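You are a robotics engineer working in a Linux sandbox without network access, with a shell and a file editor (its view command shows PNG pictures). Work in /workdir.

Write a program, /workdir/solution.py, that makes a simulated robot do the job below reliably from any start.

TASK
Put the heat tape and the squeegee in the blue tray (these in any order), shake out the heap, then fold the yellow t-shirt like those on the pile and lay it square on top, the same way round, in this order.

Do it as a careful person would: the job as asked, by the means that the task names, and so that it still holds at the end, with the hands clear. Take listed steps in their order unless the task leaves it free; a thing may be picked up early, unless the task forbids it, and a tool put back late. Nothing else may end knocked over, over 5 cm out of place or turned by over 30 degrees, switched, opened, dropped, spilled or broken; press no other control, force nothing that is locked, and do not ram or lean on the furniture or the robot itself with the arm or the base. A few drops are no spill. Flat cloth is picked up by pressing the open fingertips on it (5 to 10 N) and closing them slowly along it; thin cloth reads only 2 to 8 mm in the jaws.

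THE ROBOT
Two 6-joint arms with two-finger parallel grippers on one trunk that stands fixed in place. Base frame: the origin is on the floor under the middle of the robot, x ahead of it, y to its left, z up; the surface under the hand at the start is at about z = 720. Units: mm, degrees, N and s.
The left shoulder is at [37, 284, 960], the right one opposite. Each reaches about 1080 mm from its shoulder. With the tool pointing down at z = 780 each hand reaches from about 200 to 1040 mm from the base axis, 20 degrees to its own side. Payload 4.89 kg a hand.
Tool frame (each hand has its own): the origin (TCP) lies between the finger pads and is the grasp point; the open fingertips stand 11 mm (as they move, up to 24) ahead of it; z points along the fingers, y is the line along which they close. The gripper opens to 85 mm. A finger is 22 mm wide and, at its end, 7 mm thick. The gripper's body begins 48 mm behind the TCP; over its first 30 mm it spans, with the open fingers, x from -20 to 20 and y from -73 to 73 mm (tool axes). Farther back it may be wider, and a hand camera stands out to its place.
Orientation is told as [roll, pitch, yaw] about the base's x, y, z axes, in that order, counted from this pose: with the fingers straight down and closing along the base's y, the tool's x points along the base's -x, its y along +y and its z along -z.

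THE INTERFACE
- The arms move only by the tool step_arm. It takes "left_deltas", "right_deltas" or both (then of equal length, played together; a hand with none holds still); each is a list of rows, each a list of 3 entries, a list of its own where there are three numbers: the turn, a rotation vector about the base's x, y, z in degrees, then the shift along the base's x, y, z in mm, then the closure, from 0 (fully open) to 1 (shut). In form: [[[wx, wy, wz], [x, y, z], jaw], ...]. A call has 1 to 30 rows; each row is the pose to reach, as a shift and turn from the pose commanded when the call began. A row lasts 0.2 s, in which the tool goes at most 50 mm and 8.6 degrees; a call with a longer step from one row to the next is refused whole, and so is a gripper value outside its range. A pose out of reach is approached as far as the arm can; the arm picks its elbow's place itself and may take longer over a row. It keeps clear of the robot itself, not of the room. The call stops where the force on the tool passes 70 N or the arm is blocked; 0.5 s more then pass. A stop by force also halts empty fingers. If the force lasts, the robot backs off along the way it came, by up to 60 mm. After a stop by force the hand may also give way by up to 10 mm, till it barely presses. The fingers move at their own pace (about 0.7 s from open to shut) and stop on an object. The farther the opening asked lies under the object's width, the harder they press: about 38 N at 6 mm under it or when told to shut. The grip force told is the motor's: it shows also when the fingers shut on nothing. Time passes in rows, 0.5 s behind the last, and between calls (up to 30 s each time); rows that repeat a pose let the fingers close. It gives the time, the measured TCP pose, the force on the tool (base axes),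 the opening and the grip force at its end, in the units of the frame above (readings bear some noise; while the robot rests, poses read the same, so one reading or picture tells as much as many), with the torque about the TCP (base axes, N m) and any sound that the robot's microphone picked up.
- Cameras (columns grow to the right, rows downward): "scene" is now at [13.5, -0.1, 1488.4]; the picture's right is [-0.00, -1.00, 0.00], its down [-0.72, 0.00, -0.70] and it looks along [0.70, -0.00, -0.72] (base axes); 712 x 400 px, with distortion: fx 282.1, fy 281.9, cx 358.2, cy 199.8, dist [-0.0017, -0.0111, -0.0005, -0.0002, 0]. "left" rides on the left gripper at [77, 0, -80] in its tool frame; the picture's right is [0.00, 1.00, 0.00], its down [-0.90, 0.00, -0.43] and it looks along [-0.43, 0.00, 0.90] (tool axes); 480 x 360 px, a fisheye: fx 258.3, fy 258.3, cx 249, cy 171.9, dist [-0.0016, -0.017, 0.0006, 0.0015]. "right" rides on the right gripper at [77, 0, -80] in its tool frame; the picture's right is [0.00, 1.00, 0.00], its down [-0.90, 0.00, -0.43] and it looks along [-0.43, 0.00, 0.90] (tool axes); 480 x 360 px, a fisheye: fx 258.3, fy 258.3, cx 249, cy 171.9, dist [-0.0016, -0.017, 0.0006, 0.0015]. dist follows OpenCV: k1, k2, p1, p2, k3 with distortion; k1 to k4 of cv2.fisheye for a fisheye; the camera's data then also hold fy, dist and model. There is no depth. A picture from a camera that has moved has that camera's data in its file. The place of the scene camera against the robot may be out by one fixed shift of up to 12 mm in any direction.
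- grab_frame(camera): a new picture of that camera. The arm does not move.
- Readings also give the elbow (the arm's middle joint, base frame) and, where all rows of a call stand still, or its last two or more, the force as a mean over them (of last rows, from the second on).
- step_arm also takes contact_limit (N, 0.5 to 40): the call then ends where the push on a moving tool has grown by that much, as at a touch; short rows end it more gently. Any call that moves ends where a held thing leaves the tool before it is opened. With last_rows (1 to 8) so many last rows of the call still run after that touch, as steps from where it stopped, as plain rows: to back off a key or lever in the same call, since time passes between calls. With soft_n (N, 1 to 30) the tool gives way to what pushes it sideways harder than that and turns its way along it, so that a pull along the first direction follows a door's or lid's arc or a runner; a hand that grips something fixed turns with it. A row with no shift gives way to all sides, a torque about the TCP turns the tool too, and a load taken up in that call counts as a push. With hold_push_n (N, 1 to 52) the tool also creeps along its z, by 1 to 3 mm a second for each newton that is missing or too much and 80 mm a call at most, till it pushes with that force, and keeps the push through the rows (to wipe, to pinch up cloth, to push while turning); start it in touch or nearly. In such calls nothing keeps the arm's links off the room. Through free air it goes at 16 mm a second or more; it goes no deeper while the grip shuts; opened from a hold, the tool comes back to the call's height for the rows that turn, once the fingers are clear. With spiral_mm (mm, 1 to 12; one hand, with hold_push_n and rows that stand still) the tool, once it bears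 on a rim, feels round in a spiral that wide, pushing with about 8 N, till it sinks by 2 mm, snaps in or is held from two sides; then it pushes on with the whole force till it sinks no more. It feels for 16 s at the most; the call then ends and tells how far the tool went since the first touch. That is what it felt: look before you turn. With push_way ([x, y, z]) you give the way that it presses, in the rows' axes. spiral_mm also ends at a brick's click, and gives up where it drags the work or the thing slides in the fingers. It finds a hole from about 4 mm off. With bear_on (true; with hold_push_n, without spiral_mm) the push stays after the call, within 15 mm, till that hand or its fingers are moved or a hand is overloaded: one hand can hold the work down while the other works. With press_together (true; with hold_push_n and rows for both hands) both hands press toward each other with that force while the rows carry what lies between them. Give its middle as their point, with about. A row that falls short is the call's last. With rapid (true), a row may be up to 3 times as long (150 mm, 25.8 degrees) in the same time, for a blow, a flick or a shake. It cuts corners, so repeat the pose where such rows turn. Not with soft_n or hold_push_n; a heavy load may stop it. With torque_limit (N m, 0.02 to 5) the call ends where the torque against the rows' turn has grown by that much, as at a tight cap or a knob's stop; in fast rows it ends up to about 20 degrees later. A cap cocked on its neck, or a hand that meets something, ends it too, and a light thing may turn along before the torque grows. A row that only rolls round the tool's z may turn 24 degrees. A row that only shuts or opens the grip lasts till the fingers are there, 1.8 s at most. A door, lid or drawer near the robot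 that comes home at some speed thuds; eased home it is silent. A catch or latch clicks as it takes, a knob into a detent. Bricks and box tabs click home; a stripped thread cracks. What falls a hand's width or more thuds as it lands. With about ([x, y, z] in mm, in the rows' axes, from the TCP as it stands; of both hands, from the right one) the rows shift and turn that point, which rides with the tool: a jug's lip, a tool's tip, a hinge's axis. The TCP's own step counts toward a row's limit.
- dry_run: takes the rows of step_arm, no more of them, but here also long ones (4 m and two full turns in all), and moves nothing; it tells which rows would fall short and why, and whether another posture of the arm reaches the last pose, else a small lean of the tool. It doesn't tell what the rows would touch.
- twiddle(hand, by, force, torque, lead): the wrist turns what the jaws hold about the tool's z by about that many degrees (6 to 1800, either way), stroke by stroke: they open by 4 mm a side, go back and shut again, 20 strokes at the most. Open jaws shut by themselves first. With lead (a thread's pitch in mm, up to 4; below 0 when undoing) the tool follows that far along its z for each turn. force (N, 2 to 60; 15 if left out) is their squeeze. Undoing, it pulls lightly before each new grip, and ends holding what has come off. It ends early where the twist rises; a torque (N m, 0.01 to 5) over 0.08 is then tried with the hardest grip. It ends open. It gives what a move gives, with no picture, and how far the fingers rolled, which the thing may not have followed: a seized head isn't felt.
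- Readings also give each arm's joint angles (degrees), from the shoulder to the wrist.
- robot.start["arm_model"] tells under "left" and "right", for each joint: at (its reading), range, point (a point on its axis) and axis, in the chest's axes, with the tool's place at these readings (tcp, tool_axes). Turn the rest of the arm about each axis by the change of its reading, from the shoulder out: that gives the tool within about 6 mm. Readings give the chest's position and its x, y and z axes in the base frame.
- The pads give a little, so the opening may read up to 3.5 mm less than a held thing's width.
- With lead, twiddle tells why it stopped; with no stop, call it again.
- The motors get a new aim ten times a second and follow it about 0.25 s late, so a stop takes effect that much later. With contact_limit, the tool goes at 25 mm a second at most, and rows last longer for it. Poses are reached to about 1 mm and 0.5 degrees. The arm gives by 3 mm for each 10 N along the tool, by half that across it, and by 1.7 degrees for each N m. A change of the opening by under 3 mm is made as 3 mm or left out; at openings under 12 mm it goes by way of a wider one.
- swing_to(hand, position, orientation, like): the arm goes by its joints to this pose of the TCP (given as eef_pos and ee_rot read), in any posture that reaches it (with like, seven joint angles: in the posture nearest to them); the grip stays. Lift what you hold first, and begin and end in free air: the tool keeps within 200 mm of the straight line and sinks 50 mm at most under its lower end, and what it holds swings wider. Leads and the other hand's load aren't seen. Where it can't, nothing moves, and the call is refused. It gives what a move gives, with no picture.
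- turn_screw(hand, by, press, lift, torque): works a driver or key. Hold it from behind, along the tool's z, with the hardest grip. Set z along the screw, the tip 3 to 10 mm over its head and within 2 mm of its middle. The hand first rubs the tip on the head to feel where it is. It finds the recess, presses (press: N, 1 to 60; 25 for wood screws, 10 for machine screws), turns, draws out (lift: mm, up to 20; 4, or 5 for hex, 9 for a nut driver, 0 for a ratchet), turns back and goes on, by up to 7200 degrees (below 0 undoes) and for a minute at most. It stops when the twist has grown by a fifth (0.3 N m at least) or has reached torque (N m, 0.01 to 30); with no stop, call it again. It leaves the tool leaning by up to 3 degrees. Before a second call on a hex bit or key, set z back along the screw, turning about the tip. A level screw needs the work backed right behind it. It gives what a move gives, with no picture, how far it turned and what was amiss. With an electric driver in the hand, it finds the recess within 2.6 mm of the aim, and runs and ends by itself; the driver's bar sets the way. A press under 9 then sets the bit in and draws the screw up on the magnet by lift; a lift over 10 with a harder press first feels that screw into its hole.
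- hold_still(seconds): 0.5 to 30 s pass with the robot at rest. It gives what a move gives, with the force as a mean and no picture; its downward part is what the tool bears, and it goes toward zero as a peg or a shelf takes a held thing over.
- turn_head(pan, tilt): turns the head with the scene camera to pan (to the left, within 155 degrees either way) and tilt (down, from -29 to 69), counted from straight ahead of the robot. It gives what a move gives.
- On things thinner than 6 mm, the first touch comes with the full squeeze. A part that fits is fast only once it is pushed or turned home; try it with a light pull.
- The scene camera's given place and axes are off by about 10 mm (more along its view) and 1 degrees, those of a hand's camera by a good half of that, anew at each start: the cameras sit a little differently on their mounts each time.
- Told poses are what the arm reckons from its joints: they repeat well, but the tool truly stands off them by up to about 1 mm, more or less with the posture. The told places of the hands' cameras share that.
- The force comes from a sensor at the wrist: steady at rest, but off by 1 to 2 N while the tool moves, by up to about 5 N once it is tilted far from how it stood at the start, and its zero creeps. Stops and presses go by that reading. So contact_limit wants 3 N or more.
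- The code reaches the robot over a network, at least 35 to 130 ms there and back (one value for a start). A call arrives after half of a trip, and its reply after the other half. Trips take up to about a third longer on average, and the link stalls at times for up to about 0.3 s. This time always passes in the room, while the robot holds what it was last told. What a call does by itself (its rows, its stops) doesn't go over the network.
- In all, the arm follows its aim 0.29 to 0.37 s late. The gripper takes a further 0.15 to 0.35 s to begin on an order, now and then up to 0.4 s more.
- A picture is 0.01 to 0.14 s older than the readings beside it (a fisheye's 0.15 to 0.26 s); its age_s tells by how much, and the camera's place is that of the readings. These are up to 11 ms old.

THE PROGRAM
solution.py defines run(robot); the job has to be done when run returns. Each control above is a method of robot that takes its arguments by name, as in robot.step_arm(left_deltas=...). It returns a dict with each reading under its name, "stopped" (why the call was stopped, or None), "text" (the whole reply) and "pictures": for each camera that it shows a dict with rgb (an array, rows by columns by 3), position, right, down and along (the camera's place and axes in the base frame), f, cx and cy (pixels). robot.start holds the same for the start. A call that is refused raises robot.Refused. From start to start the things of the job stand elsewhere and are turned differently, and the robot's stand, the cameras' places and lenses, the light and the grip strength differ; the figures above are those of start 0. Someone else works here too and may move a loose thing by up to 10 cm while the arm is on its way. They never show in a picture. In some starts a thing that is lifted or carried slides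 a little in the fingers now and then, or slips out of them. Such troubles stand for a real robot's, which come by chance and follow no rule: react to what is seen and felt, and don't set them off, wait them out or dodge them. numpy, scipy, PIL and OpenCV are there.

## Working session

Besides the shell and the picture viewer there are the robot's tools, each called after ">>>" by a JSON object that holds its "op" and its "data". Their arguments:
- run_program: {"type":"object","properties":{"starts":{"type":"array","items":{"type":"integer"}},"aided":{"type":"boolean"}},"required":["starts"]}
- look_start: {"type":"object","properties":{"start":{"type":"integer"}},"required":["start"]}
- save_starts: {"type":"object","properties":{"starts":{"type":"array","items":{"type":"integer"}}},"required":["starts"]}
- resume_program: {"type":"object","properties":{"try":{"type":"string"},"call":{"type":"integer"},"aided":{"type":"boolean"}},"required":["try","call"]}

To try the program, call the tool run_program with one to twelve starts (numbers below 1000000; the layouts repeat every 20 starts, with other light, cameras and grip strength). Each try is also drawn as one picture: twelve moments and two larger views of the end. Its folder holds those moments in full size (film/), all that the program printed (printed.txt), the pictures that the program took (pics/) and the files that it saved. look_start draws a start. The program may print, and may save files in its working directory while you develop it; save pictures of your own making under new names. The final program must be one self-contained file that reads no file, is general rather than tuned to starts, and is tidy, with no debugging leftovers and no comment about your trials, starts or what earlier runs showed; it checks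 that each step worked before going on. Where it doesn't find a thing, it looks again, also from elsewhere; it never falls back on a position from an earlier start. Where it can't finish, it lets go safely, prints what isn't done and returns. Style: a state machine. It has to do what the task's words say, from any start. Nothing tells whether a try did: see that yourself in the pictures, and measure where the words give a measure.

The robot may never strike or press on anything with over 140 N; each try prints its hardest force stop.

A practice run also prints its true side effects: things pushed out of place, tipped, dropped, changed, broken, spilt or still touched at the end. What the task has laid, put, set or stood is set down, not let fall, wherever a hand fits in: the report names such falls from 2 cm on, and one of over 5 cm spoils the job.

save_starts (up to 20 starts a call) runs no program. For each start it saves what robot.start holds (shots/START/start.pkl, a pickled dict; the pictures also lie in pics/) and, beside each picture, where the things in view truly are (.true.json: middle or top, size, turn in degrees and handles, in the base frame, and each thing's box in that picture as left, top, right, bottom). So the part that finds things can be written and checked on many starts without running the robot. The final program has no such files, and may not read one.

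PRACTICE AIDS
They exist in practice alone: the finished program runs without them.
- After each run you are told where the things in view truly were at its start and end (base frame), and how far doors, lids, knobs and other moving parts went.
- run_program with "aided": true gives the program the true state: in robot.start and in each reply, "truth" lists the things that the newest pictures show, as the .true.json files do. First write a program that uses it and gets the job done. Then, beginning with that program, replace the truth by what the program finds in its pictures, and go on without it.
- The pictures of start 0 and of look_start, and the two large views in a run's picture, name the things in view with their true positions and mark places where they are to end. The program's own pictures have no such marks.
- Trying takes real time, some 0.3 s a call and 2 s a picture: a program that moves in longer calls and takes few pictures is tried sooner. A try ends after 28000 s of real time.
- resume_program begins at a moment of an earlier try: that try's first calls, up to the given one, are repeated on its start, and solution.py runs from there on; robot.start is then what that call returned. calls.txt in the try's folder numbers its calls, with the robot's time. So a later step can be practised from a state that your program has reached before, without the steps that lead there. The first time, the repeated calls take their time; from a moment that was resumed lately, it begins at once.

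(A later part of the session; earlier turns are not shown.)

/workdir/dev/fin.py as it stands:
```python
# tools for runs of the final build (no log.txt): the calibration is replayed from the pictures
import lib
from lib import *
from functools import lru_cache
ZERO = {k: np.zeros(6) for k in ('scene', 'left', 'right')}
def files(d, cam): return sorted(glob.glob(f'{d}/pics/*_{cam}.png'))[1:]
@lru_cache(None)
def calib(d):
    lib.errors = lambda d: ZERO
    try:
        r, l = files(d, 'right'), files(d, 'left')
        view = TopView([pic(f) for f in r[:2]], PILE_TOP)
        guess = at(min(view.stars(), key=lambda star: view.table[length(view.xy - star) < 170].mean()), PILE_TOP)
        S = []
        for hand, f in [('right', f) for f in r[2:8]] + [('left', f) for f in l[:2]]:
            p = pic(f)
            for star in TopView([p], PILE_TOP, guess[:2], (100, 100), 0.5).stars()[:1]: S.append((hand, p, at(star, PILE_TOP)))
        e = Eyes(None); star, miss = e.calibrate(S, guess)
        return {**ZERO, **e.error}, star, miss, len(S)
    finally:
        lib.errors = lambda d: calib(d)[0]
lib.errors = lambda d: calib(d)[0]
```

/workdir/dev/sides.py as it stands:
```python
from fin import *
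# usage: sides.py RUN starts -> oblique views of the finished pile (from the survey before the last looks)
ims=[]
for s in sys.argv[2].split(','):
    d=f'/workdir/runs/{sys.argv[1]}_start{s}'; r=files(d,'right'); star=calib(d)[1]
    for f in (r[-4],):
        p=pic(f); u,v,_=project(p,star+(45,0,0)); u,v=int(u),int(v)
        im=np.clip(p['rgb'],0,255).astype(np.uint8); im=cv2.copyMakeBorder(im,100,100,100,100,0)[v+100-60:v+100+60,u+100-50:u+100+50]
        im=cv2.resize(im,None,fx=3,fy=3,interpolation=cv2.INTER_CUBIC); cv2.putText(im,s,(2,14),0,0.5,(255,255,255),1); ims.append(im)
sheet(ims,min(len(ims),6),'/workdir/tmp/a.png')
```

View /workdir/tmp/a.png

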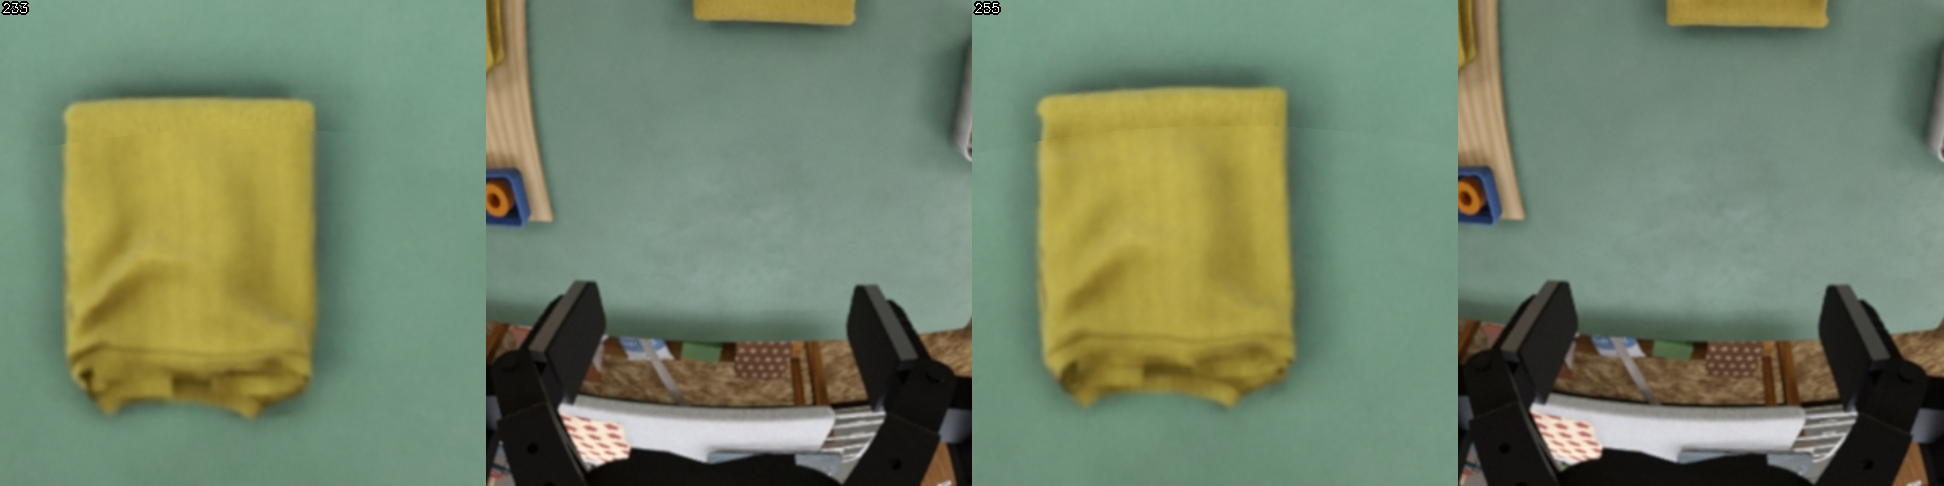

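```bash
cd /workdir; sed -n '/^200 /,/^219 /p' runs/031_start265/calls.txt | awk '{printf "%s %s %s | ",$1,$2,substr($4,1,1)}'; echo; sed -n '/^355 /,/^366 /p' runs/031_start265/calls.txt | awk '{printf "%s %s %s | ",$1,$2,substr($4,1,1)}'; echo; sed -n '/def stand_clear/,/def calibrate/p;/def inspect/,/def for_hand/p' src/c_job.py; sed -n 1,200p dev/mock.py | grep -n "stack\|check\|def \|fold" | head -40
```

```text
200 340.1 s | 201 340.2 g | 202 340.6 d | 203 344.5 s | 204 346.0 s | 205 347.3 s | 206 352.0 s | 207 353.9 s | 208 355.6 s | 209 356.9 s | 210 358.1 s | 211 360.6 s | 212 363.5 s | 213 364.4 s | 214 365.3 s | 215 366.1 s | 216 367.0 s | 217 369.5 s | 218 369.6 g | 219 371.3 s | 
355 679.5 g | 356 679.9 d | 357 683.9 s | 358 685.4 s | 359 686.7 s | 360 696.4 s | 361 699.0 s | 362 699.2 d | 363 703.3 s | 364 706.0 s | 365 708.9 s | 366 709.1 d | 
    def stand_clear(self):
        """Sets down what the hands still hold and parks them, as far as that can be done."""
        arms = self.arms
        with suppress(Setback):
            arms.separate()
        lifted = [hand for hand in HANDS if arms.holds(hand) and arms.pose[hand].tip[2] > TABLE + 60]
        with suppress(Setback):
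            if self.middle is None and arms.holds("right"):
                self.touch_down(TABLE - 4)
            elif lifted:
                arms.move(Leg({hand: bar(at((560, self.middle), TABLE + 50), 220)[hand] for hand in lifted}, 150))
        for hand in HANDS:
            with suppress(Setback):
                arms.move(Leg(arms.shifted([hand], width=min(arms.opening(hand) + 25, OPEN))), SETTLE)
        for _ in range(2):
            for hand in HANDS:
                with suppress(Setback):
                    arms.move(Leg(arms.shifted([hand], (0, 0, max(0.0, 880 - arms.pose[hand].pos[2])))))
            for hand in sorted(HANDS, key=lambda hand: -SIDE[hand] * arms.pose[hand].pos[1]):
                with suppress(Setback):
                    arms.move(*arms.route({hand: PARK[hand]}))

    # ------------------------------------------------------------ states: preparing and stowing

    def calibrate(self):
    def inspect(self):
        """Looks how the shirt lies and picks the step that brings it nearer to lying flat on its face, collar near."""
        shirt = self.see_shirt()
        box = box_round(shirt.points)
        if max(box.long, box.wide) < 320 or self.setbacks > 2:
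            return self.take_heap
        misfit, self.lie = self.matcher.fit(shirt.points, shirt.hidden, flat=True)
        flat = misfit < 0.45
        if not flat:
            misfit, self.lie = self.matcher.fit(shirt.points, shirt.hidden)
            if misfit > 0.35:
                self.lie = None
                return self.shake_by_corner
        self.face_up = lies_face_up(shirt, self.lie)
        if not self.face_up and abs(wrap(self.lie.facing)) < 20:
            body = self.body = Body.of(shirt.points)
            tolerance = 1 + 0.15 * self.lays.count("hem") if self.time_left > TIME_TO_FOLD else np.inf
            if flat and abs(body.facing) < 12 and abs(self.lie.y - self.middle) < 50 and body.flaw(shirt.points) < tolerance:
                self.sides_to_fold, self.lays = [1, -1], []
                return self.fold_side
            if sum(body.reach(shirt.points, body.long - 22)) > 296 and self.lays[-1:] != ["hem"] and self.setbacks < 2:
                return self.lay_by_hem
        holds = self.top_holds()
        if len(holds) == 2 and self.lays[-2:] != ["top", "top"] and self.setbacks < 2:
            chord = self.lie.place(holds["left"]) - self.lie.place(holds["right"])
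            if length(chord) > 200 and abs(wrap(heading(chord) - 90)) < 95:
                return self.lay_by_top
        return self.shake_by_corner

    def for_hand(self, hand, point):
9:def way(a): return np.array([np.cos(np.radians(a)), np.sin(np.radians(a))])
10:def rect(c, a, l, w): return np.array([np.array(c[:2]) + i*l/2*way(a) + j*w/2*way(a+90) for i, j in ((1, 1), (1, -1), (-1, -1), (-1, 1))])
11:def star(c, a): return np.array([c + (47 if i % 2 == 0 else 20)*way(a+36*i) for i in range(10)])
12:def circ(c, r): return np.array([np.array(c[:2]) + r*way(a) for a in range(0, 360, 15)])
16:    def __init__(s, sid, G, script):
22:    def show(s, lie, up):
24:    def stage(s, name, job):
37:        if name == "fold_side":
39:            if len(job.sides_to_fold) == 2: s.after = [(p, 724, YEL) for p in lie._replace(crease=90*job.sides_to_fold[0], depth=90).parts()]
41:        elif name == "fold_half": s.after = [(rect(job.lie.place((110, 0)), job.lie.facing, 220, 184), 724, YEL)]
42:        elif name == "stack": s.after = [(rect(job.pile.centre, job.pile.facing, 224, 184), 790, YEL), (star(job.star[:2], 0), 790, BLUE)]
44:    def polys(s):
45:        T = s.T; P = T["folded yellow t-shirt"]; a = P["yaw"]+90; c = np.array(P["centre"][:2]); tr = T["tee tray"]["top"]
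54:    def render(s, cam):
61:            ray = np.dstack([np.sin(t)*u/r, np.sin(t)*v/r, np.cos(t)]) @ (CAM @ A.T); c = np.array(pic["position"])
68:    def reply(s):
75:    def step_arm(s, left_deltas=None, right_deltas=None, rapid=False, **kw):
95:    def dry_run(s, **kw): return {"text": ""}
96:    def grab_frame(s, camera): s.n += 1; return {"pictures": {camera: s.render(camera)}}
97:    def turn_head(s, pan, tilt): return s.reply()
98:    def hold_still(s, seconds): s.t += seconds; return s.reply()
```

```bash
cd /workdir; cmp solution.py old/solution_031.py && cmp solution.py runs/031_start259/solution.py && echo same; python3 -m pyflakes solution.py 2>&1 | head; grep -n "print(\|#" solution.py | cut -c1-170; python3 - <<'E'
import ast,re
src=open('/workdir/solution.py').read(); t=ast.parse(src)
names=[n.name for n in ast.walk(t) if isinstance(n,(ast.FunctionDef,ast.ClassDef))]
for n in ast.walk(t):
    if isinstance(n,ast.Assign):
        for x in n.targets:
            names+=[y.id for y in ast.walk(x) if isinstance(y,ast.Name) and y.id.isupper()]
print('used once:',[n for n in set(names) if len(re.findall(r'\b%s\b'%n,src))<2])
E
sed -n '/def calibrate(self):/,/def inspect/p' src/c_job.py; sed -n '/def locate/,/def cloth_in/p;/def touch_down/,/def check_hold/p' src/c_job.py
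```

```text
same
python3.13: No module named pyflakes
31:# ---------------------------------------------------------------- geometry
114:# ---------------------------------------------------------------- arms
274:# ---------------------------------------------------------------- seeing
277:FINGER_ROW = 200  # below this row of a hand camera's picture the fingers are in view
498:# ---------------------------------------------------------------- the shirt's shape
500:# Points of the flat shirt, as (down from the collar, sideways from the middle).
680:# ---------------------------------------------------------------- the job
683:PILE_PRINT = 45.0  # from the middle of a folded shirt to its print
684:HALF_ROOM = 278.0  # half the width of table that the outspread shirt needs
685:CLEARANCE = 16.0  # how much wider than a thing the jaws open for it
687:# Hand, yaw, sideways lean and offset from the pile's print of the views that calibrate the hand cameras.
768:    PACKET_SPAN, PACKET_HELD = 125.0, 32.0  # how far apart the folded shirt is held, and how far from its fold
769:    FOLD_AT = (91.0, 82.0)  # how far from the shirt's middle its sides are folded, at the collar and at the hem
770:    HEM_AT = {"left": (17.5, 68.0), "right": (10.5, -62.0)}  # where the hem is laid so that the fold comes out square
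790:            except (Setback, ValueError, IndexError) as setback:  # the latter two: a shape that cannot be measured
791:                print(f"Setback: {setback}.")
795:        print("Not done: " + "; ".join(self.to_do) + "." if self.to_do else "Done.")
797:    # ------------------------------------------------------------ looking
860:    def see_print(self):
872:    # ------------------------------------------------------------ handling rigid things
923:    # ------------------------------------------------------------ handling cloth
1063:    # ------------------------------------------------------------ states: preparing and stowing
1139:    # ------------------------------------------------------------ states: spreading the shirt
1211:            # The corner farthest on its hand's own side comes first; the others get their turn if that leads nowhere.
1259:    # ------------------------------------------------------------ states: folding and stacking
1335:        star = self.see_print()
used once: ['run']
    def calibrate(self):
        """Finds the print on the pile and views it from several sides to learn how the hand cameras sit."""
        view = TopView(self.survey(-120.0 * (self.setbacks % 4)), PILE_TOP)
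        stars = view.stars()
        if not stars:
            raise Setback("the pile is not in view")
        guess = at(min(stars, key=lambda star: view.table[length(view.xy - star) < 170].mean()), PILE_TOP)
        sightings = []
        for hand, yaw, lean, offset in STAR_VIEWS:
            pose = Pose(guess, yaw, (0, lean))
            if hand == "left":
                self.arms.move(Leg({"right": Pose(at((450, -560), 1100))}, 400), rapid=True)
            picture = self.look_from(hand, pose.shifted(pose.rot.apply(offset)))
            for star in TopView([picture], PILE_TOP, guess[:2], (100, 100), 0.5).stars()[:1]:
                sightings.append((hand, picture, at(star, PILE_TOP)))
        self.arms.move(Leg({"left": PARK["left"]}, 400), rapid=True)
        if len(sightings) < 6:
            raise Setback("the pile's print is not in view from all sides")
        self.star, miss = self.eyes.calibrate(sightings, guess)
        if miss >= 3.0:
            raise Setback("the views of the pile do not agree")
        self.pile = self.see_pile(self.star[2] - 8)[0]
        self.resume, self.setbacks = self.stow, 0
        return self.stow

    def stow(self):
        """Looks what is in the tray, and puts in the next thing that is not."""
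        tray, tape, squeegee = (self.locate(thing) for thing in (TRAY, TAPE, SQUEEGEE))
        tray = tray._replace(facing=wrap(tray.facing, 90, 180))
        tape_at, squeegee_at = (self.place_in(tray, thing, box) for thing, box in ((TAPE, tape), (SQUEEGEE, squeegee)))
        if tape_at is None or (squeegee_at is None and abs(tape_at) < 20 and self.setbacks < 2):
            thing, box, taken, last = TAPE, tape, squeegee_at, tray.facing - 90
            first = max(last + np.array([0, 20, -20, 40, -40, 60, -60, 90]),
                        key=lambda yaw: min(finger_room(TAPE, tape.centre, yaw, tray, self.pile, squeegee), 8))
        elif squeegee_at is None:
            if self.make_room(squeegee, tray, tape):
                return self.stow
            thing, box, taken, last, first = SQUEEGEE, squeegee, tape_at, tray.facing, wrap(squeegee.facing, 90, 180)
        else:
            self.to_do.pop(0)
            self.resume, self.setbacks = self.map_table, 0
            return self.map_table
        slot = thing.slot if taken is None else -np.copysign(thing.slot, taken)
        self.pick(thing, box.centre, first)
        fits = self.carry(thing, tray.centre + slot * way(tray.facing), last)
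        if not fits:
            self.carry(thing, box.centre, first)
        self.release(thing)
        if not fits:
            raise Setback(f"the {thing.name} did not go down into the tray")
        return self.stow

    @staticmethod
    def place_in(tray, thing, box):
        """How far along the tray a thing lies from its middle; None if it is not in it."""
        along, aside = offset_in(tray, box.centre)
        return along if max(abs(along) - tray.long / 2, abs(aside) - tray.wide / 2) < 4 - thing.width / 2 else None

    def map_table(self):
        """Notes the bare table round the heap: the room in which the shirt may be spread."""
        view = TopView(self.survey(120.0 * (self.setbacks % 3)), TABLE)
        heaps = [blob for blob in blobs(view.yellow, 2000) if not blob[length(view.xy - self.star[:2]) < 10].any()]
        heaps = [blob for blob in heaps if view.table[grown(blob, 10) & ~grown(blob, 5)].mean() > 0.5]
        if not heaps:
            raise Setback("the heap is not in view")
        self.clear = grown(grown(view.table | grown(heaps[0], 10), 1), -1)
        y = view.xy[heaps[0]].mean(0)[1]
        self.near = view.xy[self.clear & (np.abs(view.xy[..., 1] - y) < 30), 0].min()
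        blocked = view.xy[grown(grown(view.seen & ~self.clear, -2), 2)]
        beside = blocked[(blocked[:, 0] > self.near + 30) & (blocked[:, 0] < self.near + 480), 1]
        self.middle = beside[beside < y].max(initial=y - 380) + HALF_ROOM
        self.resume, self.setbacks = self.inspect, 0
        return self.inspect

    # ------------------------------------------------------------ states: spreading the shirt

    def inspect(self):
    def locate(self, thing):
        """Finds a thing and measures it from close by."""
        for pictures in self.lookouts():
            box = thing.find(TopView(pictures, thing.z, (730, pictures[0]["position"][1]), (400, 400), 1.5).on_table())
            for _ in range(3 if box else 0):
                picture = self.look_from("right", Pose(at(box.centre + (30, 0), 890)))
                guess, box = box, thing.find(TopView([picture], thing.z, box.centre, (thing.reach,) * 2, 0.5))
                if not box:
                    break
                if length(box.centre - guess.centre) < 15:
                    return box
        raise Setback(f"the {thing.name} is not in view")

    def cloth_in(self, pictures):
    def touch_down(self, z):
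        """Lowers the right hand gently until it touches something or its fingertips are at z. Returns their height."""
        arms = self.arms
        arms.move(Leg(arms.shifted(["right"], (0, 0, z - arms.pose["right"].tip[2])), 25), contact_limit=4.0)
        return arms.pose["right"].tip[2]

    def pick(self, thing, spot, yaw):
        arms, opening = self.arms, min(thing.width + CLEARANCE, OPEN)
        arms.move(Leg({"right": Pose.with_tips(at(spot, TRAY_RIM + 12), yaw, width=opening)}), SETTLE)
        floor = self.touch_down(TABLE - 4)
        if floor > BOARD + 10 and self.setbacks < 2:
            raise Setback(f"something is in the way of the fingers at the {thing.name}")
        grip = Pose.with_tips(at(spot, floor + 5), yaw, width=thing.width)
        arms.move(Leg({"right": grip._replace(width=opening)}), Leg({"right": grip._replace(width=thing.width - 9)}, rows=5))
        self.check_grasp(thing)

    def check_grasp(self, thing):
        if not -6 < self.arms.opening("right") - thing.width < 6:
            raise Setback(f"the {thing.name} is not between the fingers")

    def carry(self, thing, spot, yaw):
        """Takes the held thing to spot, just above the tray's rim, and lowers it. Returns whether it came to stand low."""
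        arms, level = self.arms, max(self.arms.pose["right"].tip[2], BOARD + 5)
        up = arms.pose["right"].shifted((0, 0, level + 40 - arms.pose["right"].tip[2]))
        arms.move(Leg({"right": up}, 100), Leg({"right": up._replace(pos=at(spot, up.pos[2]), yaw=yaw)}, 100), SETTLE)
        self.check_grasp(thing)
        return self.touch_down(TABLE - 4) < level + 16

    def release(self, thing):
        arms, opening = self.arms, thing.width + 10
        opened, raised = (arms.shifted(["right"], (0, 0, height), opening) for height in (0.5, 70))
        arms.move(Leg(opened, rows=3), SETTLE, Leg(raised, 120))

    def make_room(self, squeegee, tray, tape):
        """Takes the squeegee by its ends and sets it aside if the fingers don't fit beside it. Returns whether it did."""
        def room(spot):
            return finger_room(SQUEEGEE, spot, squeegee.facing, tray, self.pile, tape)

        spots = [squeegee.centre + shift * way(squeegee.facing + 90) for shift in sorted(range(-45, 46, 5), key=abs)]
        spots = [spot for spot in spots if min(outside(tray, spot), outside(self.pile, spot)) > 20]
        spot = max(spots, key=lambda spot: min(room(spot), 12.0), default=squeegee.centre)
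        if room(squeegee.centre) > -2 or room(spot) < room(squeegee.centre) + 5:
            return False
        yaw = wrap(squeegee.facing + 90, 0, 180)
        self.pick(SQUEEGEE_BY_ENDS, squeegee.centre, yaw)
        self.carry(SQUEEGEE_BY_ENDS, spot, yaw)
        self.release(SQUEEGEE_BY_ENDS)
        return True

    # ------------------------------------------------------------ handling cloth

    def check_hold(self, hands):
```

```bash
cd /workdir/dev; python3 sides.py 031 259,260,261,262,263,264,265,266,267,268,269,270
```

```text
(no output)
```

View /workdir/tmp/a.png

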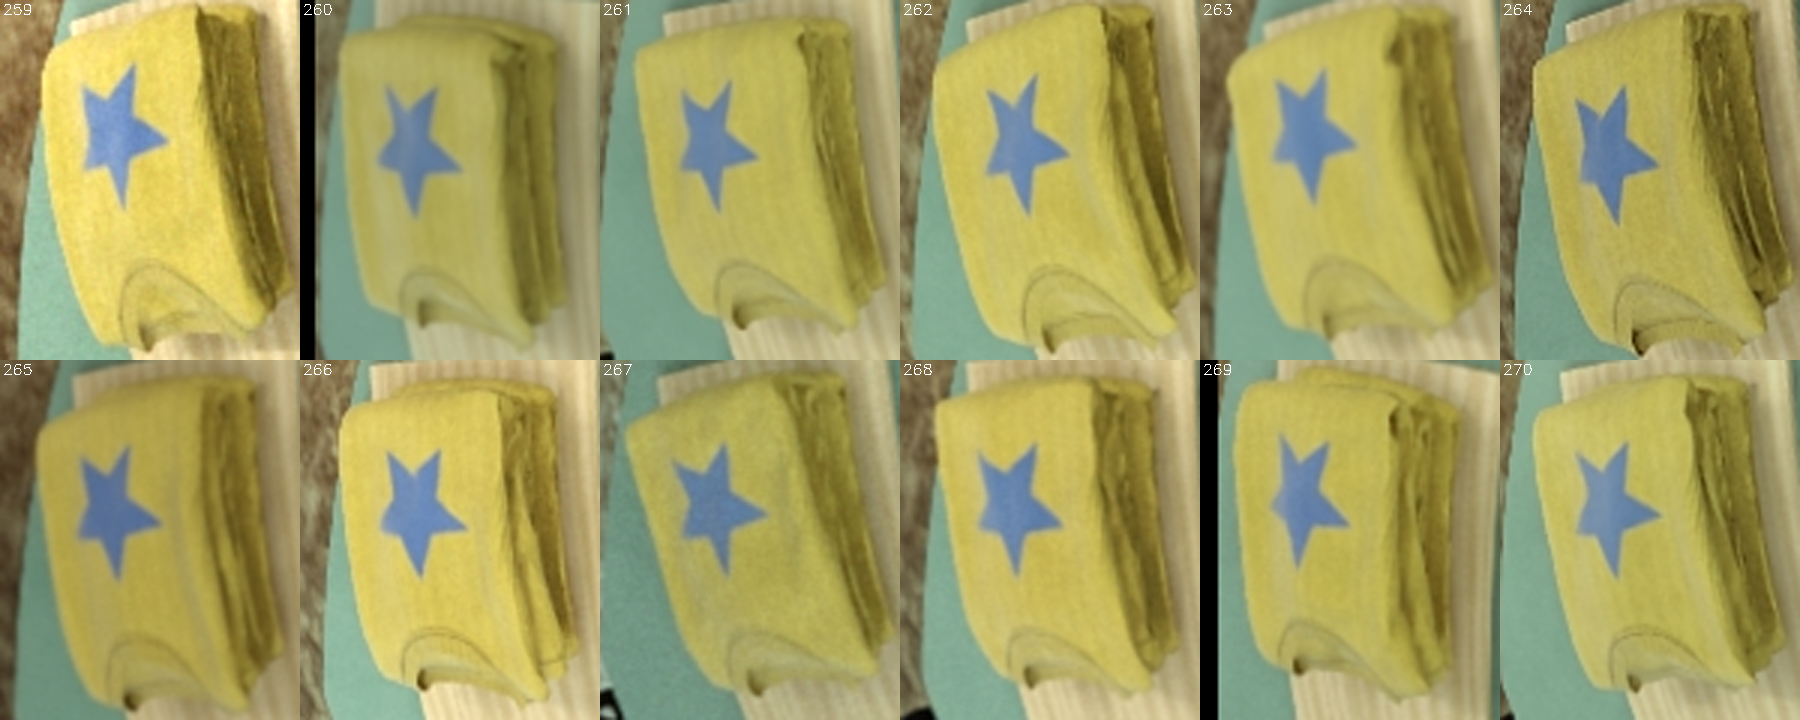

